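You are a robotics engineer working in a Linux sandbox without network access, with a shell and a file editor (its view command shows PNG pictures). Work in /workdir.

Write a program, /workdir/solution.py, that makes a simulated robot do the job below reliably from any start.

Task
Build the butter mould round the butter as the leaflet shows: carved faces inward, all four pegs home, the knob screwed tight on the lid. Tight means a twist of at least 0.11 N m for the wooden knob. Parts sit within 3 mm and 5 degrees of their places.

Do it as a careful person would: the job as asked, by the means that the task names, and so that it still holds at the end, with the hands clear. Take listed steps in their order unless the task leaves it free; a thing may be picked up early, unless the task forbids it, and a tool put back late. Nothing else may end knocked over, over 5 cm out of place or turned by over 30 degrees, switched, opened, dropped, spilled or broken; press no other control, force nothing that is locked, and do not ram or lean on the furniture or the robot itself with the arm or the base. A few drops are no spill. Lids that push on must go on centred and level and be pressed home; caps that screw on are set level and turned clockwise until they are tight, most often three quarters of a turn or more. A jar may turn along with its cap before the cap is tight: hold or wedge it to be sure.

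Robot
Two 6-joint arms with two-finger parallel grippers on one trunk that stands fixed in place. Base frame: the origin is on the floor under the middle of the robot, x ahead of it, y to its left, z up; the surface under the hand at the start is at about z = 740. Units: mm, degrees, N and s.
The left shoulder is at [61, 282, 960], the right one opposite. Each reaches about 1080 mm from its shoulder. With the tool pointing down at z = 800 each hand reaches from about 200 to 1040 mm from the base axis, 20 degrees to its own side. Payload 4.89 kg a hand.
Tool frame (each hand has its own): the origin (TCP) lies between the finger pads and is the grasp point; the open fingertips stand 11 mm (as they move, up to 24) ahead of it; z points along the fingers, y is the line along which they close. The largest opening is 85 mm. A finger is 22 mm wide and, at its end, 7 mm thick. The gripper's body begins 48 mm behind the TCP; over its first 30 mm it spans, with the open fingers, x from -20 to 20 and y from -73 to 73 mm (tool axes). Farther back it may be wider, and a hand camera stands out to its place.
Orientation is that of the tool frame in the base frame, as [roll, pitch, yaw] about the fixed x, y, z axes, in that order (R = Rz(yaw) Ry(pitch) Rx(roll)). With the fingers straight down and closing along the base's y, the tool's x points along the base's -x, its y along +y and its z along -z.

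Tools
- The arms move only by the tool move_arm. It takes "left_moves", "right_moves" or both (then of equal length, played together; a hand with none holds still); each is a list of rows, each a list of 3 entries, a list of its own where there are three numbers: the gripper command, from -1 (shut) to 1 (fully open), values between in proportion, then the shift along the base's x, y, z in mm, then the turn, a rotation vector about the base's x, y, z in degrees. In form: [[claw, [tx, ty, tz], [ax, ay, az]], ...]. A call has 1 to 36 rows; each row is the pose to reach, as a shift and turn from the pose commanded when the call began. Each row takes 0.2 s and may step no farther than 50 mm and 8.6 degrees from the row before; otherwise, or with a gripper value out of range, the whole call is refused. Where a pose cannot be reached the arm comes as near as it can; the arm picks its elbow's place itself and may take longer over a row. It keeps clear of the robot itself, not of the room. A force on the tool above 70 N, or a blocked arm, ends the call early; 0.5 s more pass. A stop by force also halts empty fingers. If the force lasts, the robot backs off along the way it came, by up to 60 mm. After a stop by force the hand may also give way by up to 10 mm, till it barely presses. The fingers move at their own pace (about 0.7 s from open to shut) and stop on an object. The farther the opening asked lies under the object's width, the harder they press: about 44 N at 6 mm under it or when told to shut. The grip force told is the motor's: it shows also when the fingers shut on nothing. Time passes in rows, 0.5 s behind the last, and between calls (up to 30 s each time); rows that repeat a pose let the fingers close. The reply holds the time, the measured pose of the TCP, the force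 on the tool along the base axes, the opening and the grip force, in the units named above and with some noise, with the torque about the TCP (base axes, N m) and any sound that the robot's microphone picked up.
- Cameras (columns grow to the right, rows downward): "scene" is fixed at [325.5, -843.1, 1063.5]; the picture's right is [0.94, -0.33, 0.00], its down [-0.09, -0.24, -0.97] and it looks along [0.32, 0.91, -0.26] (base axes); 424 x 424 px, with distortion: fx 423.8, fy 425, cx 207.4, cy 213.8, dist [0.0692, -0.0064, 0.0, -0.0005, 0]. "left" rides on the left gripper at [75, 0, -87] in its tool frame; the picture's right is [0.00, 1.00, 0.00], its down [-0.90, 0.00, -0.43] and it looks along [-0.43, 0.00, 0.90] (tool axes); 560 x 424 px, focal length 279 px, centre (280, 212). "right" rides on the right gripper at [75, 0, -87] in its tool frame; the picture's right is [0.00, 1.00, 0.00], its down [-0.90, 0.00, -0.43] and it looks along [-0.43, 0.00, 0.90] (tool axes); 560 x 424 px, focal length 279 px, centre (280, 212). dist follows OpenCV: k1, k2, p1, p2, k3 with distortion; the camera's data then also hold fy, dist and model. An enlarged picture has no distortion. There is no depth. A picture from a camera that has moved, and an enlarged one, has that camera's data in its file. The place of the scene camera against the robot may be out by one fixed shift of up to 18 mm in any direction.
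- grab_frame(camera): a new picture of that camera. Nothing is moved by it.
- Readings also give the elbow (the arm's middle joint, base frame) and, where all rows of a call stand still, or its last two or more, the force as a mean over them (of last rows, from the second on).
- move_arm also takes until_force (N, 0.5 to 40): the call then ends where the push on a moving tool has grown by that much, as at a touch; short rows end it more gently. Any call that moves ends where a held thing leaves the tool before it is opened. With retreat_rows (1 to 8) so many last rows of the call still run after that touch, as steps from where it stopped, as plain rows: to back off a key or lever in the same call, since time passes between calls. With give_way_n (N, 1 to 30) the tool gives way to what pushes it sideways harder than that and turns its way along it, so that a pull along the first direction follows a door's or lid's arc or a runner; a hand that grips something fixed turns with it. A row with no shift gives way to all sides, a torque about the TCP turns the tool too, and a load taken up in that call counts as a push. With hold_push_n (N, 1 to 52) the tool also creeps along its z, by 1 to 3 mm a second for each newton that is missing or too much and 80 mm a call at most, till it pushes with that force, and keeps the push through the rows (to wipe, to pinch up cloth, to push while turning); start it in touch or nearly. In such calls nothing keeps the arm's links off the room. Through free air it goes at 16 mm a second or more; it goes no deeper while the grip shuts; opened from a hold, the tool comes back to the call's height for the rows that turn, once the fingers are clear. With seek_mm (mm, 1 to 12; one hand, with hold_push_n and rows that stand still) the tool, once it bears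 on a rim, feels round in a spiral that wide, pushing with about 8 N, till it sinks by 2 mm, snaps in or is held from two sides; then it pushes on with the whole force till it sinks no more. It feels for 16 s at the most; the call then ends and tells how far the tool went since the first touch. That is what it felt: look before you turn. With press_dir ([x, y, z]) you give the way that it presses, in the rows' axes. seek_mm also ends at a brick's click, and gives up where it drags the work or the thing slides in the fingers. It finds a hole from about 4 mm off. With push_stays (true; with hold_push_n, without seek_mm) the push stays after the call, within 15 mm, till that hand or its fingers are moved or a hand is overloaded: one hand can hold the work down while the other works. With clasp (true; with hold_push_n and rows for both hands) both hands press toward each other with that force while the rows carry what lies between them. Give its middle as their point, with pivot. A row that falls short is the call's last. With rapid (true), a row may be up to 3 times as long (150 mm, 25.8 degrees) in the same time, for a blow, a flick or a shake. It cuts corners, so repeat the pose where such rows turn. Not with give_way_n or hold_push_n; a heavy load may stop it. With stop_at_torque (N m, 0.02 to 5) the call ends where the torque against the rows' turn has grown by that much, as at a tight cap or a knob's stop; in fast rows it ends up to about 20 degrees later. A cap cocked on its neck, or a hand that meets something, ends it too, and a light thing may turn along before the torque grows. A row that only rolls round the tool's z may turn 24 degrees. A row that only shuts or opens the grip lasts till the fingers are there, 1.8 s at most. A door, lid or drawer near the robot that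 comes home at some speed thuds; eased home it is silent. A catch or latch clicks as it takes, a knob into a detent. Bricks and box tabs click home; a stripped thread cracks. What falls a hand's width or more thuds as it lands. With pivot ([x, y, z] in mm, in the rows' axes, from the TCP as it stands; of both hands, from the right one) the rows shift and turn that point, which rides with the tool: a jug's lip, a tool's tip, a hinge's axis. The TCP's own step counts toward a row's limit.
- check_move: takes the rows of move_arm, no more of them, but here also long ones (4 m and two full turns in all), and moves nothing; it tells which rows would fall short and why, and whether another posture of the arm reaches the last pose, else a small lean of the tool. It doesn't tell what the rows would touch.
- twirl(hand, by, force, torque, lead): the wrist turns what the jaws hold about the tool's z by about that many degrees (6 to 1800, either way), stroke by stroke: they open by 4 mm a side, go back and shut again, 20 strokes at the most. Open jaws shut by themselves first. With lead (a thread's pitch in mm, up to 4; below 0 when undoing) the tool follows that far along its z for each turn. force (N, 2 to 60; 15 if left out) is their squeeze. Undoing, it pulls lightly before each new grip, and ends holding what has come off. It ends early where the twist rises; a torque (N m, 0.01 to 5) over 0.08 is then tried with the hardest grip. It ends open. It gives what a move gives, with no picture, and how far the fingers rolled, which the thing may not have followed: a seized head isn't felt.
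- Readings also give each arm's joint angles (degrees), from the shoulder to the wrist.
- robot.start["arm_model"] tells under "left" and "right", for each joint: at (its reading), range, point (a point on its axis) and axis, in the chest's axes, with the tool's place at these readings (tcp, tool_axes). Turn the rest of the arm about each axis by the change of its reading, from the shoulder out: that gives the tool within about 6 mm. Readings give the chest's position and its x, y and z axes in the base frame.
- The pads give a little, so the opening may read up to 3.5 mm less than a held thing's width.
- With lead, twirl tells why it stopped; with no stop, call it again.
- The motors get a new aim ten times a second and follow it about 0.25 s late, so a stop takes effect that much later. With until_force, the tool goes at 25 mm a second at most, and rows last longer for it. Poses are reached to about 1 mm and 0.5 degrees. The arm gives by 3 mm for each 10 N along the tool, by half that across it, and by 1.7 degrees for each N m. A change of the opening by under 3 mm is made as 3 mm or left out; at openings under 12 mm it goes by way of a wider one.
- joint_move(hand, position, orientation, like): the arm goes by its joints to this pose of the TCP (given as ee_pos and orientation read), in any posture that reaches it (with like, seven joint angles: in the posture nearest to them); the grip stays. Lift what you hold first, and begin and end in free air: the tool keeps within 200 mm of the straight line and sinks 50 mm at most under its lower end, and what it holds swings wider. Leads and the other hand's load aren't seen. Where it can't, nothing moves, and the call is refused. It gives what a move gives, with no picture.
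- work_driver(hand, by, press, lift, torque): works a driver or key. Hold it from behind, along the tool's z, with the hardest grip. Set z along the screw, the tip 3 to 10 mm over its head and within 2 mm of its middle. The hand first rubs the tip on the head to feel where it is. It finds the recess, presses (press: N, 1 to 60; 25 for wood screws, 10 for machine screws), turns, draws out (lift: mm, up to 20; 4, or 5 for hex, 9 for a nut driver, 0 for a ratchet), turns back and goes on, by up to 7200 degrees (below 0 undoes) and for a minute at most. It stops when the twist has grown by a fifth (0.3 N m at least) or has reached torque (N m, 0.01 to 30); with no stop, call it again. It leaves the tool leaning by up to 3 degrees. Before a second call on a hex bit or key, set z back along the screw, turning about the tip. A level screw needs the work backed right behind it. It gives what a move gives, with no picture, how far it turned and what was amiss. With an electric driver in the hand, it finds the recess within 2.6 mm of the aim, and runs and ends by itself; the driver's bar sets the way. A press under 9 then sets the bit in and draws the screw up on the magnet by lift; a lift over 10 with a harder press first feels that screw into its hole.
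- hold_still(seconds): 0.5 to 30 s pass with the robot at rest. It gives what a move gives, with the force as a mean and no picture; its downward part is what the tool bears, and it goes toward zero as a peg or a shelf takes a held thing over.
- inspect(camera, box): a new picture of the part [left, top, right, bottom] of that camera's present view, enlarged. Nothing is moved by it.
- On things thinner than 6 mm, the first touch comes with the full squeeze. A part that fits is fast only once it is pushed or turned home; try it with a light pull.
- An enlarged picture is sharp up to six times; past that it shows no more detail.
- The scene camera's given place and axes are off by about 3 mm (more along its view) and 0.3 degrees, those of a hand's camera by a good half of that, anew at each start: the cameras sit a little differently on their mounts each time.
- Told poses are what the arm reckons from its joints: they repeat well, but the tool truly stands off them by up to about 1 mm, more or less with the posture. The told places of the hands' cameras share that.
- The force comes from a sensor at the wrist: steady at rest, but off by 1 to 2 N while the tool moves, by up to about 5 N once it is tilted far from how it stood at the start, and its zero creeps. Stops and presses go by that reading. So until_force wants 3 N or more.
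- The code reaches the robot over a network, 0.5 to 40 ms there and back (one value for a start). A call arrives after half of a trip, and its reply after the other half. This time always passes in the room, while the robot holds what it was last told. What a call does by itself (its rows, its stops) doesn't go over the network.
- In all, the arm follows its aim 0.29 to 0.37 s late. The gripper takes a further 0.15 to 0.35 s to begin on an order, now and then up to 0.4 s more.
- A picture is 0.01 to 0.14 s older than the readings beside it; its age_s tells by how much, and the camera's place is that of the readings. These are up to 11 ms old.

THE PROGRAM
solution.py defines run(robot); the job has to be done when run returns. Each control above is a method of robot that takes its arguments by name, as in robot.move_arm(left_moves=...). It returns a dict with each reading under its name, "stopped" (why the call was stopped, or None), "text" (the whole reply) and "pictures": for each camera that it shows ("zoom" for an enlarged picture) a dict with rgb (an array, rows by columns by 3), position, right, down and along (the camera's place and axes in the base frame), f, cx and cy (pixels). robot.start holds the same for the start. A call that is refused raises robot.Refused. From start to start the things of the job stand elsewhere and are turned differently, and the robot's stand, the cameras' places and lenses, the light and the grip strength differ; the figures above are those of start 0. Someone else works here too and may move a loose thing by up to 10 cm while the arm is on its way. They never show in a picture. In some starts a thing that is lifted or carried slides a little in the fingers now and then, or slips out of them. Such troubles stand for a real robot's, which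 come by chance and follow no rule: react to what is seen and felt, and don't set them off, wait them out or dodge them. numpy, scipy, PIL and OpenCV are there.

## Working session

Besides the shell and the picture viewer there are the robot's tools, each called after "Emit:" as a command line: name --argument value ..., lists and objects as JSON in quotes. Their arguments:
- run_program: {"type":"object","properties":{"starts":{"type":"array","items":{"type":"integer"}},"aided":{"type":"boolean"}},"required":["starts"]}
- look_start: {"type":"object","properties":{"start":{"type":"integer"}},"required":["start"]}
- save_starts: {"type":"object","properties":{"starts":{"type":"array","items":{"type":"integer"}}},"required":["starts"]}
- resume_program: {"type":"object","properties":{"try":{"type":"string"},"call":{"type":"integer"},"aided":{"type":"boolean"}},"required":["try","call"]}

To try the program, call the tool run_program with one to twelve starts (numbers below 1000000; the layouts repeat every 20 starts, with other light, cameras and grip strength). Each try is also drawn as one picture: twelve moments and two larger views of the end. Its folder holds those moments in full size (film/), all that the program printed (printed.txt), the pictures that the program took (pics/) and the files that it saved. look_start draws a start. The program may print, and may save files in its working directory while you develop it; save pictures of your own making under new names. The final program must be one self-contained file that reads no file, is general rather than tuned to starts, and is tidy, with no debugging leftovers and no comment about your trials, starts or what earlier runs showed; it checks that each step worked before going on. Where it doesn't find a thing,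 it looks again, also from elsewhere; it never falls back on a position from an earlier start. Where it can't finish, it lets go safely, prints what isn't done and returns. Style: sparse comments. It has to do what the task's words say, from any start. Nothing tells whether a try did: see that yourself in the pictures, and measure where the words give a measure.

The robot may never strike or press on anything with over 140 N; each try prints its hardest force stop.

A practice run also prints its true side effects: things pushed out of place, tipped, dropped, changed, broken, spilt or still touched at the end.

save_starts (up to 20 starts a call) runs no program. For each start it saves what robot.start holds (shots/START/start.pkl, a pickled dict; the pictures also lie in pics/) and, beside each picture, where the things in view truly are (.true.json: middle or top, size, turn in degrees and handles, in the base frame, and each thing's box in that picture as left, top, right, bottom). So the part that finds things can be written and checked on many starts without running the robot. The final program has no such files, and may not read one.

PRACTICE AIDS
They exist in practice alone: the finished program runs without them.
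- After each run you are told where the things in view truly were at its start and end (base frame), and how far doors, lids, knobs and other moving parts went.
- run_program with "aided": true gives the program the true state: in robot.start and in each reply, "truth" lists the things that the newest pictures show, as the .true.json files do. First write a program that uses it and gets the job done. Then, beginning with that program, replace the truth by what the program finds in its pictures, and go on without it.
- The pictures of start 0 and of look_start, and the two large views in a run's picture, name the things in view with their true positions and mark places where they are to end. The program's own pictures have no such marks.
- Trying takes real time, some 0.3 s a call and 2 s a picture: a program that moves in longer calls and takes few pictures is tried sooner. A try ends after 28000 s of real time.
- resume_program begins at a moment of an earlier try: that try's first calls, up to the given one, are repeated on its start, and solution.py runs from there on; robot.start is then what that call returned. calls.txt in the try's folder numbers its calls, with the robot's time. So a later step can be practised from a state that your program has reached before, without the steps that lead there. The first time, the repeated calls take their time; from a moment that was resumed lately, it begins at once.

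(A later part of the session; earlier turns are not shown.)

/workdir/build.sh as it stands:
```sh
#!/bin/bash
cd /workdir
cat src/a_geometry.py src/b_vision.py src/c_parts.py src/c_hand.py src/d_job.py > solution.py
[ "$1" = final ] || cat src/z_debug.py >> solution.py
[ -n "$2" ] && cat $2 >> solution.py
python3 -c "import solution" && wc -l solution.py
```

```bash
cd /workdir && cat src/d_job.py
```

```text
# ---------------------------------------------------------------- the bench

class Bench:
    """The two hands, the bed and what has been put on it."""

    def __init__(self, robot):
        self.hands = {side: Hand(robot, side) for side in ("left", "right")}
        self.hand = self.hands["left"]
        self.bed = None
        self.pieces = {}

    def take_turn(self, hand):
        for other in self.hands.values():
            if other is not hand:
                other.park()
        self.hand = hand
        return hand

    def obstacles(self, but=None, bed=None):
        """The pieces and the held part, as shapes with their poses."""
        bed = self.bed if bed is None else bed
        things = [(piece.kind.shape, bed @ piece.at) for piece in self.pieces.values() if piece is not but]
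        if self.hand.load:
            things.append((self.hand.load.kind.shape, self.hand.at @ self.hand.load.seat))
        return things

    def mould(self):
        return [(BED, self.bed)] + self.obstacles()[:len(self.pieces)]

    def on_mould(self, at):
        local = inv(self.bed) @ at
        return abs(local[0, 3]) < 110 and abs(local[1, 3]) < 90

    def find_bed(self):
        hand = self.hand
        first = pose(580, 0, 1060) if self.bed is None else pose(*self.bed[:2, 3], 1060)
        for lookout in [first, first @ pose(yaw=60 * hand.sign)] + hand.lookouts():
            hand.travel(hand.leaned(lookout), 85)
            view = hand.look()
            held = self.obstacles()[len(self.pieces):]
            for slab in detect(view, SLAB, pose(z=TABLE), lookout[:2, 3], 280, held, limit=4):
                guess = slab.at
                if self.bed is not None and abs(wrap(yaw_of(guess) - yaw_of(self.bed))) > 90:
                    guess = guess @ HALF_TURN
                found = fit(view, BED, guess, (5, 5, 2, 0, 0, 2), self.obstacles(bed=guess))
                if found.score > SURE and found.count > 50:
                    self.bed = pose(*found.at[:2, 3], TABLE, yaw_of(found.at))
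                    return
        raise Trouble("the marble bed was not found")

    def calibrate_camera(self, side):
        hand = self.take_turn(self.hands[side])
        if self.bed is None:
            self.find_bed()
        poses = [hand.leaned(self.bed @ pose(z=200, yaw=yaw)) for yaw in (0, 90, 180, 270)]
        poses = sorted(sorted(poses, key=lambda at: abs(hand.wrist(at)))[:3], key=hand.wrist)
        views, fits = [], []
        hand.travel(poses[0], 85)
        for at in poses:
            hand.go(at, settle=2)
            views.append(hand.look())
            fits.append(fit(views[-1], BED, self.bed, (7, 7, 4, 0, 0, 2), slack=0.7))
        if min(found.score for found in fits) > SURE:
            mount, bed, error = calibrate(views, fits)
            if error < 0.6:
                hand.mount, self.bed = mount, pose(*bed[:2, 3], TABLE, yaw_of(bed))
                return
        self.bed = None
        raise Trouble("the %s camera could not be calibrated" % side)

    def measure(self, view, names):
        """Updates the bed and the named pieces from a view; False if the bed is not where it was."""
        found = fit(view, BED, self.bed, (3, 3, 0, 0, 0, 1), self.obstacles())
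        if found.score < SURE:
            return False
        if found.count > 25:
            self.bed = found.at
        for name in names:
            piece = self.pieces[name]
            guess, others = self.bed @ piece.at, self.obstacles(piece)
            found = fit(view, piece.kind.shape, guess, piece.kind.play, others)
            if found.score < SURE + 0.1:
                farther = fit(view, piece.kind.shape, guess, 3 * piece.kind.play, others)
                found = farther if farther.score > found.score + 0.15 else found
            piece.seen = found.score > SEEN
            if piece.seen:
                piece.at = inv(self.bed) @ found.at
        return True

    def review(self, turn=0):
        """Measures the mould from above, and the butter until the sides hide its outline."""
        hand = self.hand
        names = [name for name in self.pieces if name != "butter" or "side -1" not in self.pieces]
        for _ in range(3):
            hand.travel(hand.leaned(hand.easiest([self.bed @ pose(z=215, yaw=turn + yaw) for yaw in TWO_WAYS])), 85)
            if self.measure(hand.look(), names):
                return
            self.find_bed()
        raise Trouble("the mould could not be measured")


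# ---------------------------------------------------------------- fetching

DETOUR, OTHER_HAND = 60.0, 25.0

Plan = collections.namedtuple("Plan", "cost hand at grip direct")


class Fetcher(Bench):
    """Finds the loose parts, however they lie, and gets them into a grip that fits the mould."""

    def __init__(self, robot):
        super().__init__(robot)
        self.trails = collections.defaultdict(Trail)

    def loose(self, kind):
        return kind.count - sum(piece.kind is kind for piece in self.pieces.values())

    def scan(self, kind, lookout):
        """Looks once for parts that stand as they are stored."""
        hand = self.take_turn(self.hands[kind.side])
        hand.travel(hand.leaned(lookout), 85)
        fits = detect(hand.look(), kind.shape, kind.stored, lookout[:2, 3], 330, self.obstacles(),
                      turns=1 if kind.round else 180, limit=8)
        trail = self.trails[kind]
        trail.room = None
        trail.leads = [found.at for found in fits
                       if found.score > kind.sure and found.count > 30 and not self.on_mould(found.at)]
        del trail.leads[self.loose(kind):]

    def look_round(self, centre):
        hand = self.hand
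        above = pose(*np.clip(centre, (330, -650), (820, 650)), 1030)
        above = above @ pose(yaw=hand.posture(above).heading)
        views = []
        for turn in (-135, -45, 45, 135):
            hand.travel(hand.leaned(above @ pose(yaw=turn) @ pose(-70)), 85)
            views.append(hand.look())
        return Surroundings(views, centre, self.bed)

    def survey(self, kind, lost_at):
        """Looks from four sides for parts that lie in any way."""
        trail, centre = self.trails[kind], lost_at[:2, 3]
        for _ in range(2):
            self.take_turn(self.hands["left" if centre[1] > 0 else "right"])
            trail.room = self.look_round(centre)
            fits = search(trail.room.views, kind.shape, centre, self.mould(), self.loose(kind))
            leads = [self.at_rest(kind, found.at, lost_at) for found in fits if found.score > SEEN]
            trail.leads = leads or trail.leads
            nearest = min((at[:2, 3] for at in leads), key=lambda spot: norm(spot - centre), default=centre)
            if norm(nearest - centre) < 110:
                return
            centre = nearest

    @staticmethod
    def at_rest(kind, at, lost_at):
        """Tidies a fitted pose: on the table rather than in it, and with its foot toward where it fell."""
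        gap = carry(at, kind.shape.corners)[:, 2].min() - TABLE
        at = raised(at, -gap if gap < 2 else 0)
        if kind.round:
            at = at @ pose(yaw=np.degrees(np.arctan2(at[2, 1], at[2, 0])))
        return min((at @ twin for twin in kind.twins), key=lambda each: norm(each[:3, 3] - (*lost_at[:2, 3], TABLE)))

    def lose(self, kind, at):
        """Notes that a part is somewhere near a place; only the other pegs in their block cannot have moved."""
        trail = self.trails[kind]
        trail.haunts.insert(0, at)
        if kind is not LOCKING_PEG or trail.room or self.on_mould(at):
            trail.leads = []

    @staticmethod
    def effort(hand, target, grip, things, room=None):
        """How awkward and risky a pose of the hand is."""
        cost = hand.strain(target)
        if cost >= BLOCKED:
            return cost
        points = carry(raised(target, 1), grip.sweep)
        if points[:, 2].min() < TABLE + 1.2 or share_inside(points, things):
            return BLOCKED
        if room:
            arm = hand.posture(target).joints[:, None] + box(both(45), both(45), both(45))
            cost += 2 * room.risk(np.vstack([points, *arm]))
        return cost

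    def delivery(self, hand, kind, grip, goal):
        """The effort of bringing a part to its goal with that grip, and the turn of the part that takes least."""
        if not grip.final:
            return BLOCKED, 0
        place, mould = self.bed @ goal(), self.mould()
        return min((self.effort(hand, place @ pose(yaw=turn) @ grip.frame, grip, mould), turn) for turn in kind.turns)

    def best_plan(self, kind, at, others, deliveries):
        """The best way to pick up a part; without a survey only a steep grip straight to the mould will do."""
        trail = self.trails[kind]
        things = self.mould() + others
        covered = share_inside(carry(raised(at, 12), kind.shape.core), others) > 0.02
        best = Plan(BLOCKED, None, at, None, False)
        for (hand, grip), delivery in deliveries.items():
            detour = DETOUR * grip.detours + slant_cost(grip.frame) if trail.room else BLOCKED
            for twin in kind.twins:
                target = at @ twin @ grip.frame
                cost = grip.cost + min(delivery, detour) + OTHER_HAND * (hand.side != kind.side)
                cost += 40 * covered + 40 * (twin[2, 2] < 0)
                if cost < best.cost and tilt_of(target) < (STEEPEST if trail.room else SLANTING):
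                    cost += self.effort(hand, target, grip, things, trail.room)
                    cost += sum(40 * alike(target, miss) + tilt_of(target) / 2 for miss in trail.misses)
                    if cost < best.cost:
                        best = Plan(cost, hand, at @ twin, grip, delivery < detour)
        return best

    def carved_way(self, at):
        """A standing side's pose with its carved face toward its -y, or None if no carving shows."""
        for guess in sorted((at, at @ HALF_TURN), key=lambda face: -face[0, 1]):
            self.hand.travel(self.hand.leaned(guess @ pose(0, -90, 190, 90)), 85)
            view = self.hand.look(carry(guess, SIDE.bounds))
            if fit(view, CARVED_FACE, guess, (4, 3, 2, 0, 0, 2)).score > SEEN + 0.05:
                return guess
        return None

    def choose(self, kind, deliveries):
        """Takes the best lead off the trail and returns the plan for it."""
        trail = self.trails[kind]
        if kind is CARVED_SIDE:
            trail.leads.sort(key=lambda at: at[0, 3])
        things = [(kind.shape, at) for at in trail.leads]
        plans = [self.best_plan(kind, at, things[:k] + things[k + 1:], deliveries) for k, at in enumerate(trail.leads)]
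        index = min(range(len(plans)), key=lambda k: plans[k].cost + 4 * k)
        plan = plans[index]
        del trail.leads[index], things[index]
        if kind is CARVED_SIDE and plan.direct:
            self.take_turn(plan.hand)
            carved = self.carved_way(plan.at) if tilt_of(plan.at) < 5 else None
            if carved is None:
                return self.best_plan(kind, plan.at, things, dict.fromkeys(deliveries, BLOCKED))
            return self.best_plan(kind, carved, things, deliveries)
        return plan

    def pick_up(self, kind, deliveries):
        """Follows the leads, then looks where parts were lost, where they are stored, and at last everywhere."""
        trail, home = self.trails[kind], self.hands[kind.side]
        searches = [(self.survey, at) for at in trail.haunts] + [(self.scan, at) for at in home.lookouts()]
        searches += [(self.survey, pose(x, y * home.sign)) for y in (260, 0, 520, -260) for x in (700, 440)]
        second_looks = 3
        while trail.leads or searches:
            if not trail.leads:
                look, place = searches.pop(0)
                look(kind, place)
                continue
            plan = self.choose(kind, deliveries)
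            if plan.hand:
                trail.misses.append(plan.at @ plan.grip.frame)
                try:
                    if self.close_in(kind, plan):
                        return
                except Dropped:
                    raise
                except Trouble:
                    self.lose(kind, plan.at)
                    raise
            if second_looks and (plan.hand or not trail.room):
                second_looks -= 1
                trail.leads = []
                searches.insert(0, (self.survey, plan.at))
                if not trail.room:
                    searches.insert(0, (self.scan, pose(*plan.at[:2, 3], 1040)))
        raise GiveUp("no %s was found that a hand can get" % kind.name)

    def close_in(self, kind, plan):
        """Measures the part from near by and lifts it; False if it is not there."""
        hand, grip, trail = self.take_turn(plan.hand), plan.grip, self.trails[kind]
        hand.travel(plan.at @ grip.frame @ pose(z=grip.standoff + 20), grip.width + grip.margin)
        view = hand.look(carry(plan.at, kind.shape.bounds))
        span = (7, 7, 0, 0, 0, 3 * kind.play[5] if tilt_of(plan.at) < 10 else 4)
        found = fit(view, kind.shape, plan.at, span, self.mould(), pose(*carry(plan.at, kind.shape.middle)))
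        if found.score < (SEEN if trail.room else kind.sure):
            return False
        hand.take(kind, found.at, grip)
        hand.load.for_mould = plan.direct
        trail.misses.pop()
        if trail.room:
            trail.leads = []
        hand.go(pose(*40 * (found.at if tilt_of(found.at) < 30 else UPRIGHT)[:3, 2]) @ hand.aim, 15)
        hand.rise()
        return True

    def set_aside(self, deliveries):
        """Puts the held part on open table, in the way that is best for picking it up again."""
        hand, load = self.hand, self.hand.load
        kind, trail = load.kind, self.trails[load.kind]
        room = trail.room = trail.room or self.look_round(np.array([500, 250 * hand.sign]))
        rests = [rest for rest in kind.rests if tilt_of(rest @ inv(load.seat)) < STEEPEST]
        options = [(3 * BLOCKED, load.source)]
        for spot, yaw, rest in itertools.product(room.open_spots(), range(0, 360, 45), rests):
            at = pose(*spot, yaw) @ rest
            cost = self.effort(hand, at @ inv(load.seat), load.grip, self.mould(), room)
            if cost < BLOCKED:
                cost += 3 * max(35 - room.clearance(carry(at, kind.shape.points)), 0) + max(spot[0] - 600, 0) / 10
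                options.append((cost + self.best_plan(kind, at, [], deliveries).cost, at))
        at = min(options, key=lambda option: option[0])[1]
        hand.put_down(at)
        trail.leads = [at]

    def fetch(self, kind, goal):
        """The hand that now holds such a part so that it can bring it to the goal."""
        for _ in range(6):
            deliveries = {(hand, grip): self.delivery(hand, kind, grip, goal)[0]
                          for hand in self.hands.values() for grip in kind.grips}
            if not self.hand.load:
                self.pick_up(kind, deliveries)
            if self.hand.load.for_mould and deliveries[self.hand, self.hand.load.grip] < BLOCKED:
                return self.hand
            self.set_aside(deliveries)
        raise Trouble("the %s could not be gripped as the mould needs it" % kind.name)


# ---------------------------------------------------------------- the job

THREAD_PITCH, THREAD_LENGTH = 1.25, 7.5
KNOB_TORQUE = 0.25
HOMES = {**{"end %+d" % sx: (SLOT_X * sx, 0) for sx in (1, -1)}, "butter": (0, 0),
         **{"side %+d" % sy: (0, SIDE_Y * sy) for sy in (1, -1)},
         **{"peg %+d %+d" % (sx, sy): (SLOT_X * sx, HOLE_Y * sy) for sx in (1, -1) for sy in (1, -1)},
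         "lid": (0, 0), "knob": (0, 0)}


class Job(Fetcher):
    """The leaflet's steps. A goal is a function that gives a part's place on the bed as last measured."""

    def hover(self, goal, height, names):
        """Holds the part above its goal, measures both, and returns the hand's pose at the goal."""
        hand, load = self.hand, self.hand.load

        def target():
            return self.bed @ goal() @ pose(yaw=turn) @ inv(load.seat)

        reviewed = False
        for _ in range(6):
            cost, turn = self.delivery(hand, load.kind, load.grip, goal)
            if cost >= BLOCKED:
                break
            before = target()
            hand.travel(raised(before, height))
            view = hand.look()
            hand.check_load(view)
            if not self.measure(view, names) and not reviewed:
                self.review()
                reviewed = True
                continue
            change = inv(before) @ target()
            if norm((before - target())[:2, 3]) < 3 and norm(turn_of(change)) < 2:
                return target()
        raise Trouble("the %s does not come to rest over its place" % load.kind.name)

    def seat(self, kind, goal, start, force, margin, names=()):
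        """Fetches a part and lowers it from start mm above its place until it bears there.

        Where it sticks higher than the margin, a firm fit is wiggled in; then the part is tried a little
        aside. In a slanting grip it would swing under such a push, so there the hole is felt for lightly.
        """
        hand = self.fetch(kind, goal)
        slanting = hand.load.grip.slanting
        for along, across in ((0, 0), (0, 0), (2, 0), (-2, 0), (0, 1.5), (0, -1.5), (4, 0), (-4, 0)):
            target = self.hover(goal, start + 8, names)
            target = pose(*along * np.cross(target[:3, 1], (0, 0, 1)) + across * target[:3, 1]) @ target
            hand.go(raised(target, start), 20, settle=1)
            if not slanting or hand.feel(raised(target, 0.45 * start), 4, 1.5) < 3:
                hand.lower(target, force)
            if force > 10 and not slanting and (hand.at - target)[2, 3] > margin:
                hand.wiggle(force + 5)
            hand.check_grip()
            if (hand.at - target)[2, 3] < margin:
                return hand
            hand.go(raised(target, start + 8), 15)
        hand.load.for_mould = False
        raise Trouble("the %s does not go into its place" % kind.name)

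    def confirm(self, name, kind, goal, tolerance):
        """Lets go and looks, from two sides if need be, whether the part is in its place."""
        if self.hand.load:
            self.hand.release()
        piece = self.pieces[name] = Piece(kind, goal())
        try:
            for turn in (0, 90):
                self.review(turn)
                off = inv(goal()) @ piece.at
                if piece.seen and (np.abs(off[:2, 3]) < tolerance).all() and abs(yaw_of(off)) < 4:
                    return
            raise Trouble("the %s is not in its place" % kind.name)
        except Trouble:
            del self.pieces[name]
            self.lose(kind, self.bed @ piece.at)
            raise

    def best_option(self, options, target_of):
        """Hands the work to the hand for which one of the options is easiest, and returns that option."""
        hand, option = min(itertools.product(self.hands.values(), options), key=lambda pair: (
            pair[0].strain(target_of(pair[1])) + OTHER_HAND * (pair[0] is not self.hand)))
        if hand is not self.hand:
            self.take_turn(hand)
            self.review()
        return option

    def add_end(self, sx):
        def slot():
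            return pose(SLOT_X * sx, 0, MARBLE_TOP)

        self.seat(END_BOARD, slot, 26, 16, margin=6)
        self.confirm("end %+d" % sx, END_BOARD, slot, (2, 5))

    def add_butter(self):
        def base():
            return pose(z=BASE_TOP)

        self.seat(COLD_BUTTER, base, 72, 4, margin=15)
        self.confirm("butter", COLD_BUTTER, base, (2.5, 2.5))

    def ends(self):
        return [self.pieces["end %+d" % sx].at for sx in (1, -1)]

    def side_place(self, sy, distance):
        """A side's pose in line with the tenons, at a distance from the middle of the end boards."""
        x = np.clip(np.mean([end[0, 3] for end in self.ends()]), -0.5, 0.5)
        y = max(sy * end[1, 3] for end in self.ends()) + distance
        return pose(x, sy * y, MARBLE_TOP, 0 if sy > 0 else 180)

    def threaded(self, sy):
        nearest = min(sy * end[1, 3] for end in self.ends())
        return sy * self.pieces["side %+d" % sy].at[1, 3] < nearest + TENON_TIP + 2

    def add_side(self, sy):
        """Stands a side on the marble clear of the tenons, threads it on and pushes it home."""
        def beside():
            return self.side_place(sy, TENON_TIP + 12)

        name = "side %+d" % sy
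        if name in self.pieces:
            last_seen = self.pieces[name].at
            self.confirm(name, CARVED_SIDE, lambda: last_seen, (20, 30))
        else:
            self.seat(CARVED_SIDE, beside, 72, 5, margin=20, names=("end +1", "end -1"))
            self.confirm(name, CARVED_SIDE, beside, (20, 8))
        if not self.threaded(sy):
            self.thread_side(sy)
        self.push_side(sy)

    def thread_side(self, sy):
        """Slides a standing side over the tenons, as far as the inner finger lets it."""
        piece = self.pieces["side %+d" % sy]
        grip = self.best_option(MIDDLE_GRIPS, lambda option: self.bed @ piece.at @ option.frame)
        hand, at = self.hand, self.bed @ piece.at
        hand.travel(at @ grip.frame @ pose(z=grip.standoff), grip.width + grip.margin)
        hand.take(CARVED_SIDE, at, grip)
        lined_up, threaded = self.side_place(sy, TENON_TIP + 10), self.side_place(sy, 58)
        if sy * piece.at[1, 3] > sy * lined_up[1, 3] - 4:
            hand.feel(self.bed @ lined_up @ inv(hand.load.seat), 8, 3)
        hand.feel(self.bed @ threaded @ inv(hand.load.seat), 6, 3)
        piece.at = inv(self.bed) @ hand.at @ hand.load.seat
        hand.release()
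        self.review()
        if not piece.seen or not self.threaded(sy):
            raise Trouble("the side does not go over the tenons")

    def push_side(self, sy, lean=13.0, opening=45.0):
        """Pushes a side home with the fingertips, level with the base so that it does not tip."""
        piece = self.pieces["side %+d" % sy]

        def fingertips(y, z):
            across, up = 11 * np.cos(np.radians(lean)), 11 * np.sin(np.radians(lean))
            frame = self.bed @ pose(0, sy * (y + 7.9 + across), z + up - 0.8, roll=-sy * lean)
            return frame @ pose(z=finger_reach(opening))

        start = sy * piece.at[1, 3] + 7
        spin = self.best_option((pose(yaw=90), pose(yaw=-90)), lambda option: fingertips(start, MARBLE_TOP) @ option)
        hand = self.hand
        hand.travel(fingertips(start, MARBLE_TOP + 80) @ spin, opening)
        if (hand.feel(fingertips(start, MARBLE_TOP + 5) @ spin, 6, 5) > 2
                or hand.feel(fingertips(start, MARBLE_TOP - 2.5) @ spin, 4, 1.2) > 5):
            raise Trouble("the fingers met something beside the side")
        level = MARBLE_TOP + max((hand.at - fingertips(start, MARBLE_TOP))[2, 3], 0) + 1.8
        hand.go(fingertips(start, level) @ spin)
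        hand.feel(fingertips(SIDE_Y + 3, level) @ spin, 8, 3)
        hand.feel(fingertips(SIDE_Y - 1.5, level) @ spin, 5, 1)
        hand.go(fingertips(start, level + 5) @ spin, 15)
        piece.at = pose(piece.at[0, 3], sy * SIDE_Y, MARBLE_TOP, 0 if sy > 0 else 180)
        self.review()

    def slack(self, sy):
        """How far the side stands out from home, or hides the holes, at its worse end."""
        side = self.pieces["side %+d" % sy].at
        faces = sorted(carry(side, [(x, 8, 0) for x in both(SLOT_X)]), key=lambda point: -point[0])
        return max(sy * face[1] - SIDE_Y - 8 - min(0, sy * end[1, 3]) for face, end in zip(faces, self.ends()))

    def close_sides(self):
        for _ in range(5):
            if max(self.slack(1), self.slack(-1)) < 1.5:
                return
            self.push_side(max((1, -1), key=lambda sy: sy * self.pieces["side %+d" % sy].at[1, 3]))
        if max(self.slack(1), self.slack(-1)) > 2.5:
            raise Trouble("the sides do not close")

    def add_peg(self, sx, sy):
        end, side = "end %+d" % sx, "side %+d" % sy

        def hole():
            x, y, _ = carry(self.pieces[end].at, (0, sy * HOLE_Y, 0))
            face = sy * carry(self.pieces[side].at, (sy * x, 8, 0))[1]
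            y = np.clip((face + sy * y + 6) / 2, sy * y - 0.5, sy * y + 1.5)
            return pose(x, sy * y, MARBLE_TOP + TENON_TOP - SHANK)

        self.seat(LOCKING_PEG, hole, 60, 14, margin=10, names=(end, side))
        self.confirm("peg %+d %+d" % (sx, sy), LOCKING_PEG, hole, (4, 4))

    def add_lid(self):
        walls = ("end +1", "end -1", "side +1", "side -1")

        def opening():
            sides = [self.pieces[name].at for name in walls[2:]]
            return pose(np.mean([end[0, 3] for end in self.ends()]), np.mean([side[1, 3] for side in sides]),
                        BASE_TOP + BUTTER.bounds[-1, 2], np.mean([wrap(yaw_of(side), 180) for side in sides]))

        self.seat(MOULD_LID, opening, 36, 4, margin=3.5, names=walls)
        self.confirm("lid", MOULD_LID, opening, (3, 3))

    def tighten(self, angle):
        """Turns the knob on; True once it resists with the torque asked for."""
        return "rose to the torque" in self.hand.twirl(angle, THREAD_PITCH, force=15, torque=KNOB_TORQUE)

    def add_knob(self):
        """Screws the knob on. If it binds after a few turns or never does, it is taken off again."""
        def screwed_down():
            return self.pieces["lid"].at @ pose(z=LID_TOP)

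        hand = self.seat(WOODEN_KNOB, lambda: raised(screwed_down(), THREAD_LENGTH), 30, 5, margin=2.5, names=("lid",))
        load, hand.load = hand.load, None
        turns = next((turns for turns in range(0, 14, 2) if self.tighten(720) and self.tighten(90)), 0)
        if turns < 4:
            if not any("come off" in hand.twirl(-360, THREAD_PITCH, force=40) for _ in range(8)):
                raise GiveUp("the knob is jammed on its stud")
            hand.load = load
            raise Trouble("the knob does not screw down tight")
        self.pieces["knob"] = Piece(WOODEN_KNOB, screwed_down())

    def square_up(self):
        """Takes out the twist that tightening the knob leaves in the pegged frame."""
        self.hand.rise()
        self.review()
        for _ in range(2):
            sy = max((1, -1), key=self.slack)
            if self.slack(sy) > 1.3:
                self.push_side(sy, lean=20, opening=20)

    def attempt(self, step, *details):
        for tries_left in range(9, -1, -1):
            try:
                return step(*details)
            except Trouble as trouble:
                if not tries_left:
                    raise
                print("Trying again:", trouble)
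                if isinstance(trouble, Dropped):
                    self.lose(trouble.kind, trouble.at)

    def build(self):
        for side in self.hands:
            self.attempt(self.calibrate_camera, side)
        for sx in (1, -1):
            self.attempt(self.add_end, sx)
        self.attempt(self.add_butter)
        for sy in (1, -1):
            self.attempt(self.add_side, sy)
        self.attempt(self.close_sides)
        corners = itertools.product((1, -1), repeat=2)
        for sx, sy in sorted(corners, key=lambda signs: -carry(self.bed, (SLOT_X * signs[0], 150 * signs[1], 0))[0]):
            self.attempt(self.add_peg, sx, sy)
        self.attempt(self.add_lid)
        self.attempt(self.add_knob)
        self.attempt(self.square_up)

    def missing(self):
        """The parts that were not last seen in their places."""
        return [name for name, home in HOMES.items()
                if name not in self.pieces or norm(self.pieces[name].at[:2, 3] - home) > 3.5]

    def leave(self):
        """Puts down what is still held and moves the hands clear."""
        for _ in range(3):
            with contextlib.suppress(Trouble, self.hand.robot.Refused):
                if self.hand.load and self.hand.load.grip in MIDDLE_GRIPS:
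                    self.hand.release()
                if self.hand.load:
                    self.set_aside({})
                self.hand.park()
                return


def run(robot):
    job = Job(robot)
    try:
        job.build()
    except (Trouble, GiveUp, robot.Refused) as trouble:
        print("Stopped:", trouble)
    job.leave()
    print("Not in place: " + ", ".join(job.missing()) if job.missing() else "The mould is built.")
```

```bash
cd /workdir && ./build.sh final && awk 'length>120' solution.py | head; grep -nE "print\(|open\(|pickle|truth|debug|TODO|start ?[0-9]" solution.py; rm -rf __pycache__; cp -r src src_041; cat src/a_geometry.py
```

```text
1753 solution.py
1709:                print("Trying again:", trouble)
1751:        print("Stopped:", trouble)
1753:    print("Not in place: " + ", ".join(job.missing()) if job.missing() else "The mould is built.")
"""Builds the butter mould: end boards, butter, carved sides, pegs, lid, knob.

Parts are found and measured by fitting the edges of their models to hand-camera pictures.
Poses are 4 x 4 matrices in mm, angles are in degrees. A part's origin is the middle of its
foot. A hand's frame is its tool frame turned so that z is up when the fingers point down.
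"""
import collections
import contextlib
import functools
import itertools

import cv2
import numpy as np
from scipy.optimize import least_squares
from scipy.spatial import ConvexHull
from scipy.spatial.transform import Rotation

TABLE = 740.0
FLIP = np.diag([-1.0, 1.0, -1.0, 1.0])
inv = np.linalg.inv
norm = np.linalg.norm


class Trouble(Exception):
    """A step did not work."""


class GiveUp(Exception):
    """A step did not work, and trying it again would not help."""


class Dropped(Trouble):
    """A part has left the fingers."""

    def __init__(self, kind, at):
        super().__init__("the %s slipped out of the fingers" % kind.name)
        self.kind, self.at = kind, at


# ---------------------------------------------------------------- geometry

def pose(x=0.0, y=0.0, z=0.0, yaw=0.0, pitch=0.0, roll=0.0):
    result = np.eye(4)
    result[:3, :3] = Rotation.from_euler("xyz", [roll, pitch, yaw], degrees=True).as_matrix()
    result[:3, 3] = x, y, z
    return result


def nudge(step):
    """Poses from rows of a shift and a rotation vector."""
    step = np.asarray(step, float)
    result = np.zeros(step.shape[:-1] + (4, 4))
    result[..., :3, :3] = Rotation.from_rotvec(step[..., 3:], degrees=True).as_matrix()
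    result[..., :3, 3] = step[..., :3]
    result[..., 3, 3] = 1
    return result


def carry(frame, points):
    return np.asarray(points, float) @ frame[:3, :3].T + frame[:3, 3]


def carry_all(frames, points):
    return points @ frames[:, :3, :3].transpose(0, 2, 1) + frames[:, None, :3, 3]


def raised(frame, height):
    return pose(z=height) @ frame


def yaw_of(frame):
    return np.degrees(np.arctan2(-frame[0, 1], frame[1, 1]))


def tilt_of(frame):
    return np.degrees(np.arccos(np.clip(frame[2, 2], -1, 1)))


def turn_of(frame):
    return Rotation.from_matrix(frame[:3, :3]).as_rotvec(degrees=True)


def wrap(angle, period=360.0):
    return (angle + period / 2) % period - period / 2


def apart(a, b):
    return norm(a[:2, 3] - b[:2, 3])


def alike(a, b):
    return norm((a - b)[:3, 3]) < 12 and norm(turn_of(a @ inv(b))) < 20


def box(xs, ys, zs):
    return np.array(list(itertools.product(xs, ys, zs)), float)


def both(half):
    return -half, half


def rounded_box(xs, ys, zs, radius):
    directions = turned([(np.cos(angle), np.sin(angle)) for angle in np.radians(np.arange(-90, 91, 30))], 12)
    core = box(*[(low + radius, high - radius) for low, high in (xs, ys, zs)])
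    return (core[:, None] + radius * directions).reshape(-1, 3)


def ring(rx, ry, count):
    angles = np.linspace(0, 2 * np.pi, count, endpoint=False)
    return np.column_stack([rx * np.cos(angles), ry * np.sin(angles)])


def turned(profile, count):
    return np.array([(x, y, z) for radius, z in profile for x, y in ring(radius, radius, count)])


def rectangle(xs, ys):
    return np.array([(xs[0], ys[0]), (xs[1], ys[0]), (xs[1], ys[1]), (xs[0], ys[1])], float)


def planes_of(points):
    return np.unique(ConvexHull(points).equations.round(5), axis=0)


def hidden_by(planes, eye, points):
    """Which of the lines from the eye to the points pass through a convex solid."""
    start = planes[:, :3] @ eye + planes[:, 3]
    rate = (points - eye) @ planes[:, :3].T
    crossing = -start / np.where(np.abs(rate) < 1e-9, 1e-9, rate)
    enter = np.where(rate < 0, crossing, 0).max(1)
    leave = np.where(rate >= 0, crossing, 1).min(1)
    return (np.minimum(leave, 1) - np.maximum(enter, 0)) * norm(points - eye, axis=1) > 0.6


class Shape:
    """Convex solids, outlines drawn on their faces, and sample points along all their edges.

    A mark is (frame, outline): the outline lies in the frame's xy plane and faces along its z.
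    The core is a cloud of inner points, at which the colour is checked.
    """

    def __init__(self, stuff, solids, marks=()):
        self.stuff = stuff
        self.corners = np.vstack(solids)
        low, high = self.corners.min(0), self.corners.max(0)
        self.middle = (low + high) / 2
        self.bounds = box(*zip(low, high))
        self.solids = [planes_of(points) for points in solids]
        cloud = np.random.default_rng(0).uniform(low, high, (200, 3))
        self.core = np.array([point for point in cloud if self._within(self.solids, point)])
        rows = []
        for index, points in enumerate(solids):
            others = self.solids[:index] + self.solids[index + 1:]
            for edge in self._hull_edges(points):
                rows += [row for row in self._samples(*edge) if not self._within(others, row[0])]
        for frame, outline in marks:
            points = carry(frame, np.column_stack([outline, np.zeros(len(outline))]))
            for start, end in zip(points, np.roll(points, 1, axis=0)):
                rows += self._samples(start, end, frame[:3, 2], frame[:3, 2], True)
        self.points, self.along, self.left, self.right, self.sharp = map(np.array, zip(*rows))

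    @staticmethod
    def _hull_edges(points):
        hull = ConvexHull(points)
        for face, neighbours in enumerate(hull.neighbors):
            for other in neighbours[neighbours > face]:
                left, right = hull.equations[face, :3], hull.equations[other, :3]
                if left @ right < 0.9999:
                    start, end = points[np.intersect1d(hull.simplices[face], hull.simplices[other])]
                    yield start, end, left, right, left @ right < 0.5

    @staticmethod
    def _samples(start, end, left, right, sharp):
        length = norm(end - start)
        count = int(2.2 * np.sqrt(length)) if length > 5 else 1
        return [(start + (end - start) * (k + 1) / (count + 1), (end - start) / length, left, right, sharp)
                for k in range(count)]

    @staticmethod
    def _within(solids, point):
        return any((planes[:, :3] @ point + planes[:, 3]).max() < 0.05 for planes in solids)

    def holds(self, at, points):
        """Which of the points lie inside the shape when it is at that pose."""
        local = carry(inv(at), points)
        near = np.flatnonzero(((local > self.bounds[0]) & (local < self.bounds[-1])).all(1))
        inside = np.zeros(len(points), bool)
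        for planes in self.solids if len(near) else ():
            inside[near] |= (local[near] @ planes[:, :3].T + planes[:, 3]).max(1) < 0
        return inside

    def seen_from(self, eye):
        """Indices of the samples on outlines and creases that an eye in the shape's frame sees."""
        ray = eye - self.points
        ray /= norm(ray, axis=1, keepdims=True)
        left, right = (ray * self.left).sum(1), (ray * self.right).sum(1)
        creases = self.sharp & (left > 0.06) & (right > 0.06)
        index = np.flatnonzero(((left > 0) != (right > 0)) | creases)
        for planes in self.solids:
            index = index[~hidden_by(planes, eye, self.points[index] + 0.1 * ray[index])]
        return index


def share_inside(points, things):
    """The share of the points that lie inside any of the things, which are shapes with their poses."""
    return np.mean(sum((shape.holds(at, points) for shape, at in things), np.zeros(len(points))) > 0)


def carving(frame):
    spots = [((0, 0), 4.0, 4.0)] + [(centre, 3.75, 3.75) for centre in ring(11.6, 11.6, 8)]
    spots += [((sx * x, y), 3.5, 2.25) for sx in (-1, 1) for x in (25.1, 33.1, 41.1) for y in both(4.2)]
    return [(frame, ring(rx * 1.05, ry * 1.05, 8) + centre) for centre, rx, ry in spots]


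def mirrored(points, axis):
    flipped = points.copy()
    flipped[:, axis] *= -1
    return [points, flipped]


MARBLE_TOP, BASE_TOP, LID_TOP = 22.0, 32.5, 22.3
SLOT_X, SIDE_Y, HOLE_Y = 68.0, 36.0, 50.5
BOARD_HEIGHT, TENON_TOP, TENON_TIP, SHANK = 75.0, 51.8, 71.0, 33.0

SLAB = Shape("stone", [box(both(115), both(92), (0, MARBLE_TOP))])
BED = Shape(
    "stone",
    [np.vstack([box(both(115), both(92), (0, 21.5)), box(both(114.5), both(91.5), [MARBLE_TOP])]),
     np.vstack([box(both(59.5), both(27.7), (22, 31)), box(both(58), both(27.7), [BASE_TOP])]),
     *mirrored(np.vstack([box((76, 90), both(27.7), (22, 31)), box((77.5, 90), both(27.7), [BASE_TOP])]), 0)],
    carving(pose(z=BASE_TOP)))
END = Shape(
    "wood",
    [box(both(8), both(28), (0, BOARD_HEIGHT)),
     *mirrored(np.vstack([box(both(8), (28, 67.5), (24, TENON_TOP)), box(both(5.6), [TENON_TIP], (26.4, 49.4))]), 1)],
    [(pose(y=y, z=TENON_TOP), rectangle(both(4), both(6))) for y in both(HOLE_Y)])
SIDE = Shape(
    "wood",
    [box(both(98), both(8), (0, BOARD_HEIGHT))],
    [(pose(x, y, 37.5, roll=-90 * np.sign(y)), rectangle(both(8.5), both(14.5)))
     for x in both(SLOT_X) for y in both(8)])
CARVED_FACE = Shape("carving", [box(both(50), (-8, -7.99), (20, 55))], carving(pose(y=-8, z=37.5, roll=90)))
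BUTTER = Shape("butter", [rounded_box(both(56.7), both(25.6), (0, 55), 6)])
PEG = Shape(
    "walnut",
    [rounded_box(both(11), both(5.5), (SHANK, 77), 1.5),
     np.vstack([box(both(3.7), both(5.5), (9.5, SHANK)), box(both(2.4), both(3), [0])])])
LID = Shape(
    "wood",
    [np.vstack([box(both(59), both(27), (3, LID_TOP)), box(both(56), both(24), [0])]),
     turned([(4, LID_TOP), (4, 32.8), (2.8, 34)], 12)])
KNOB = Shape(
    "walnut",
    [turned([(11.2, 14), (17.2, 20), (17.9, 22), (17.9, 33), (16.6, 36.3), (13, 38)], 32),
     turned([(12, 0), (11.2, 14)], 24)])


def finger_reach(width):
    """How far the fingertips stand ahead of the grasp point."""
    return np.sqrt(57.0 ** 2 - (width / 2 - 6) ** 2) - 32.8


def gripper_solids(width):
    half, tip = width / 2, -finger_reach(width)
    finger = [
        box(both(11.5), (half + 0.3, half + 14), (tip - 0.5, tip + 40)),
        box(both(14.5), (half - 1, half + 33), (tip + 38, tip + 60)),
        np.vstack([box(both(20), (half - 1, half + 14), [tip + 52]), box(both(20), (4, 22), [90])]),
        np.vstack([box(both(18), (half + 16, half + 33), [tip + 48]), box(both(18), (50, 78), (65, 95))])]
    body = np.vstack([box(both(14), both(25), [49]), box(both(22), both(42), (70, 100))])
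    return [body] + [solid for points in finger for solid in mirrored(points, 1)]


@functools.lru_cache(None)
def hand_points(width):
    """Points on the outside of the fingers, the gripper and the camera."""
    half, tip = width / 2, -finger_reach(width)
    finger = [box((-11, -4, 4, 11), (half, half + min(7 + rise / 3, 14)), [tip + rise]) for rise in range(0, 40, 6)]
    finger += [box((-16, 0, 16), (half + 14, min(half + 33, 76)), [tip + rise]) for rise in (45, 60, 75)]
    return np.vstack(mirrored(np.vstack(finger), 1) + [
        box((-14, 0, 14), (-24, -8, 8, 24), [48]), box(both(21), range(-60, 61, 20), [78]),
        turned([(45, z) for z in (100, 130, 160, 190)], 10), box((-100, -78, -56), (-25, 0, 25), (80, 100, 125))])
```

```bash
cd /workdir && cat src/c_hand.py
```

```text
# ---------------------------------------------------------------- hands

CRUISE, LOW = 965.0, TABLE + 100
FOLDED, STRETCHED = 230.0, 800.0
BLOCKED = 1000.0

Posture = collections.namedtuple("Posture", "heading wrist inward stretch joints")


def slant_cost(frame):
    tilt = min(tilt_of(frame), STEEPEST)
    return tilt / 6 + (tilt / 20) ** 2


class Hand:
    """One arm: straight moves, the fingers and the camera."""

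    def __init__(self, robot, side):
        self.robot, self.side = robot, side
        self.sign = 1 if side == "left" else -1
        self.shoulder = np.array([60.0, 420.0 * self.sign, 960.0])
        self.mount = np.eye(4)
        self.read(robot.start)
        self.aim, self.opening = self.at, 85.0
        self.wide = self.view_of(robot.start["pictures"][side])
        self.lens = inv(self.at) @ self.wide.told
        self.load = None

    def read(self, reply):
        side = self.side
        self.at = pose(*reply[side + "_ee_pos"], *reply[side + "_orientation"][::-1]) @ FLIP
        self.width = reply[side + "_grip_width"]
        self.squeeze = reply[side + "_finger_force"]
        self.stopped = reply["stopped"]

    def posture(self, target):
        """How the arm stands with the hand at the target."""
        centre = carry(target, (0, 0, 242))
        x, y, _ = centre - self.shoulder
        heading = np.arctan2(y, x) + self.sign * np.arcsin(127 / max(np.hypot(x, y), 150))
        across = np.array([-np.sin(heading), np.cos(heading), 0])
        link = np.cross(across, target[:3, 2])
        link /= norm(link)
        forearm_end = centre - 100 * link + 127 * self.sign * across
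        return Posture(np.degrees(heading), np.degrees(np.arctan2(-link @ target[:3, 1], link @ target[:3, 0])),
                       -self.sign * across @ target[:3, 2], norm(forearm_end - self.shoulder),
                       np.array([centre, centre - 100 * link, forearm_end]))

    def wrist(self, target):
        return self.posture(target).wrist

    def stretch_above(self, target):
        return self.posture(raised(target, max(CRUISE - target[2, 3], 0))).stretch

    def reaches(self, target):
        """Whether the hand can come down to the target, upright or along its fingers, clear of the robot itself."""
        there = self.posture(target)
        return (there.stretch > FOLDED and abs(there.wrist) < 165 and there.inward < 0.72
                and self.sign * there.heading > -56 and there.joints[0, 0] > 190
                and max(self.stretch_above(target), self.stretch_above(target @ pose(z=70))) < STRETCHED)

    def leaned(self, target):
        """The target, leaning toward the shoulder as far as is needed to reach it."""
        heading = pose(yaw=self.posture(target).heading)
        for lean in range(0, 40, 4):
            at = heading @ pose(pitch=-lean) @ inv(heading) @ target
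            at[:3, 3] = target[:3, 3]
            if self.stretch_above(at) < STRETCHED:
                break
        return at

    def strain(self, target):
        """How awkward the target is for the arm; BLOCKED or more if it is out of reach."""
        there = self.posture(target)
        blocked = tilt_of(target) > STEEPEST or not self.reaches(target)
        return slant_cost(target) + (there.wrist / 60) ** 2 + blocked * (BLOCKED + there.stretch)

    def lookouts(self):
        spots = [(x, y * self.sign, 1080, 0) for x, y in ((500, 280), (700, 280), (820, 400), (560, 20), (560, 500))]
        spots += [(x, y * self.sign, 1040, 70 * self.sign) for y in (420, 160) for x in (450, 620, 780)]
        return [pose(*spot) for spot in spots]

    def easiest(self, targets):
        return min(targets, key=lambda target: abs(self.wrist(target)))

    def send(self, poses, **stops):
        claw = float(np.clip(self.opening / 42.5 - 1, -1, 1))
        rows = [[claw, (at[:3, 3] - self.aim[:3, 3]).tolist(), turn_of(at @ inv(self.aim)).tolist()] for at in poses]
        self.read(self.robot.move_arm(**{self.side + "_moves": rows}, **stops))

    def path(self, target, step):
        """The next rows toward the target, turning the way the wrist can go, and whether they reach it."""
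        start = self.aim
        before, after = self.posture(start), self.posture(target)
        turn = after.heading + after.wrist - before.heading - before.wrist
        lean = turn_of(pose(yaw=-turn) @ target @ inv(start))
        shift = target[:3, 3] - start[:3, 3]
        count = int(max(norm(shift) / step, (abs(turn) + norm(lean)) / 8)) + 1
        poses = []
        for share in np.arange(1, count + 1) / count:
            at = pose(yaw=turn * share) @ nudge(np.r_[0, 0, 0, lean * share]) @ start
            at[:3, 3] = start[:3, 3] + shift * share
            poses.append(at)
        limit = 20 if abs(turn) > 150 else 34
        return poses[:limit], count <= limit

    def check_grip(self):
        if abs(self.width - self.load.grip.width) > 3 or self.squeeze < 2.5:
            load, self.load = self.load, None
            raise Dropped(load.kind, self.at @ load.seat)

    def handle_stop(self):
        """Goes on after a stop only if the load merely slid in the fingers."""
        self.aim = self.at
        if not (self.load and "left the tool" in self.stopped):
            raise Trouble("the %s arm was stopped: %s" % (self.side, self.stopped))
        self.send([self.aim])
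        self.check_grip()

    def go(self, target, step=45.0, settle=0):
        """Moves through free air."""
        for _ in range(10):
            poses, last = self.path(target, step)
            self.send(poses + poses[-1:] * settle)
            self.aim = poses[-1]
            error = self.at[:3, 3] - self.aim[:3, 3]
            if self.stopped:
                self.handle_stop()
            elif norm(error) > 2 or norm(turn_of(self.at @ inv(self.aim))) > 1.2:
                self.aim = self.at
            else:
                self.aim = pose(*error / 3) @ self.aim
                if last:
                    return
        raise Trouble("the %s arm cannot reach its place" % self.side)

    def feel(self, target, force, step=4.0):
        """Moves until it touches something; returns how far short of the target it ended."""
        way = (target - self.aim)[:3, 3]
        way /= norm(way) + 1e-9
        last = False
        while not last:
            poses, last = self.path(target, step)
            self.send(poses, until_force=force)
            if not self.stopped:
                self.aim = poses[-1]
            elif "as was asked" in self.stopped:
                self.aim = pose(*way * (way @ (self.at - self.aim)[:3, 3])) @ self.aim
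                break
            else:
                self.handle_stop()
                last = False
        return way @ (target - self.at)[:3, 3]

    def grip(self, opening):
        self.opening = opening
        self.send([self.aim])

    def rise(self, height=CRUISE, step=45.0):
        if self.aim[2, 3] < height - 3:
            self.go(raised(self.aim, height - self.aim[2, 3]), step)

    def arrive(self, target):
        """Comes to rest at the target, feeling its way if the hand slants or goes down among the things."""
        wary = tilt_of(target) > SLANTING or target[2, 3] < LOW
        if wary and (self.aim - target)[2, 3] > 3 and self.feel(target, 6, 5) > 3:
            raise Trouble("the %s hand met something on its way down" % self.side)
        self.go(target, settle=2)

    def travel(self, target, opening=None):
        """Goes up, across and down to the target."""
        far = apart(self.aim, target) > 12 or norm(turn_of(target @ inv(self.aim))) > 12
        if far:
            self.rise()
        if opening is not None and not self.load:
            self.opening = opening
        if far and target[2, 3] < CRUISE - 3:
            self.go(raised(target, CRUISE - target[2, 3]))
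        self.arrive(target)

    def park(self):
        spot = pose(400, 480 * self.sign, 1080)
        if apart(self.aim, spot) > 10:
            self.travel(spot, 85)

    def view_of(self, picture):
        return View(picture, self.mount, self.at, self.width)

    def look(self, points=None):
        """A picture, enlarged round the points if any are given."""
        if points is not None:
            pixels = self.wide.project(points, self.at @ self.lens)
            low, high = np.maximum(pixels.min(0) - 25, 0), np.minimum(pixels.max(0) + 25, self.wide.size)
            if (high - low).min() > 40 and ((high - low) / self.wide.size).max() < 0.8:
                reply = self.robot.inspect(camera=self.side, box=[int(edge) for edge in (*low, *high)])
                return self.view_of(reply["pictures"]["zoom"])
        return self.view_of(self.robot.grab_frame(camera=self.side)["pictures"][self.side])

    def take(self, kind, at, grip):
        """Brings the open fingers round the part from close by and shuts them."""
        target = at @ grip.frame
        start = target @ pose(z=grip.standoff)
        self.arrive(start)
        if self.feel(target, 6, 5) < 2.5:
            self.grip(max(grip.width - kind.bite, 0))
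            if self.squeeze > 2.5 and abs(self.width - grip.width) < 3:
                x, _, z = (inv(self.at) @ target)[:3, 3]
                self.load = Load(kind, grip, pose(x, 0, z) @ inv(grip.frame), at)
                return
            self.grip(grip.width + grip.margin)
        self.go(start, 15)
        raise Trouble("the fingers did not get round the %s" % kind.name)

    def check_load(self, view):
        """Sees whether the part has slid along the fingers; in a slanting grip the camera cannot tell."""
        self.check_grip()
        load = self.load
        if not load.grip.slanting:
            found = fit(view, load.kind.shape, self.at @ load.seat, (0, 0, 12, 0, 0, 0), frame=self.at, slack=0.15)
            drop = (inv(self.at) @ found.at - load.seat)[2, 3]
            if found.score > SEEN and abs(drop) > 1.5:
                load.seat = raised(load.seat, drop)

    def lower(self, target, force):
        """Goes down until the load bears with that force, slowly from a little above the target on."""
        if self.feel(raised(target, 8), force, 3) < 1.5:
            self.feel(raised(target, -12 - force / 2), force, 1.2 if force > 4 else 0.8)

    def wiggle(self, force):
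        """Feels round for the hole under a load that bears on its rim, and pushes it in."""
        self.send([self.aim] * 3, hold_push_n=force, seek_mm=3, press_dir=[0, 0, -1])
        self.aim = self.at

    def release(self):
        grip, self.load = self.load.grip, None
        self.grip(grip.width + min(grip.margin, 11))
        self.go(self.aim @ pose(z=grip.standoff + 5), 15)

    def put_down(self, at):
        """Sets the load down in that pose, turning it only when it is well on its way."""
        self.rise()
        self.go(pose(*0.4 * (at @ inv(self.load.seat) - self.aim)[:2, 3]) @ self.aim)
        self.travel(raised(at @ inv(self.load.seat), 45))
        self.check_load(self.look())
        target = at @ inv(self.load.seat)
        self.go(raised(target, 30), 20, settle=1)
        self.lower(target, 4)
        self.release()

    def twirl(self, angle, pitch, **how):
        """Turns the thing between the fingers along its thread, and returns what the robot tells."""
        start = self.aim
        reply = self.robot.twirl(hand=self.side, by=angle, lead=pitch * np.sign(angle), **how)
        self.read(reply)
        self.aim, self.opening = self.at, 0 if self.squeeze > 2.5 else self.width
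        self.go(raised(start, min((self.at - start)[2, 3], pitch * abs(angle) / 360)), settle=1)
        return reply["text"]
```

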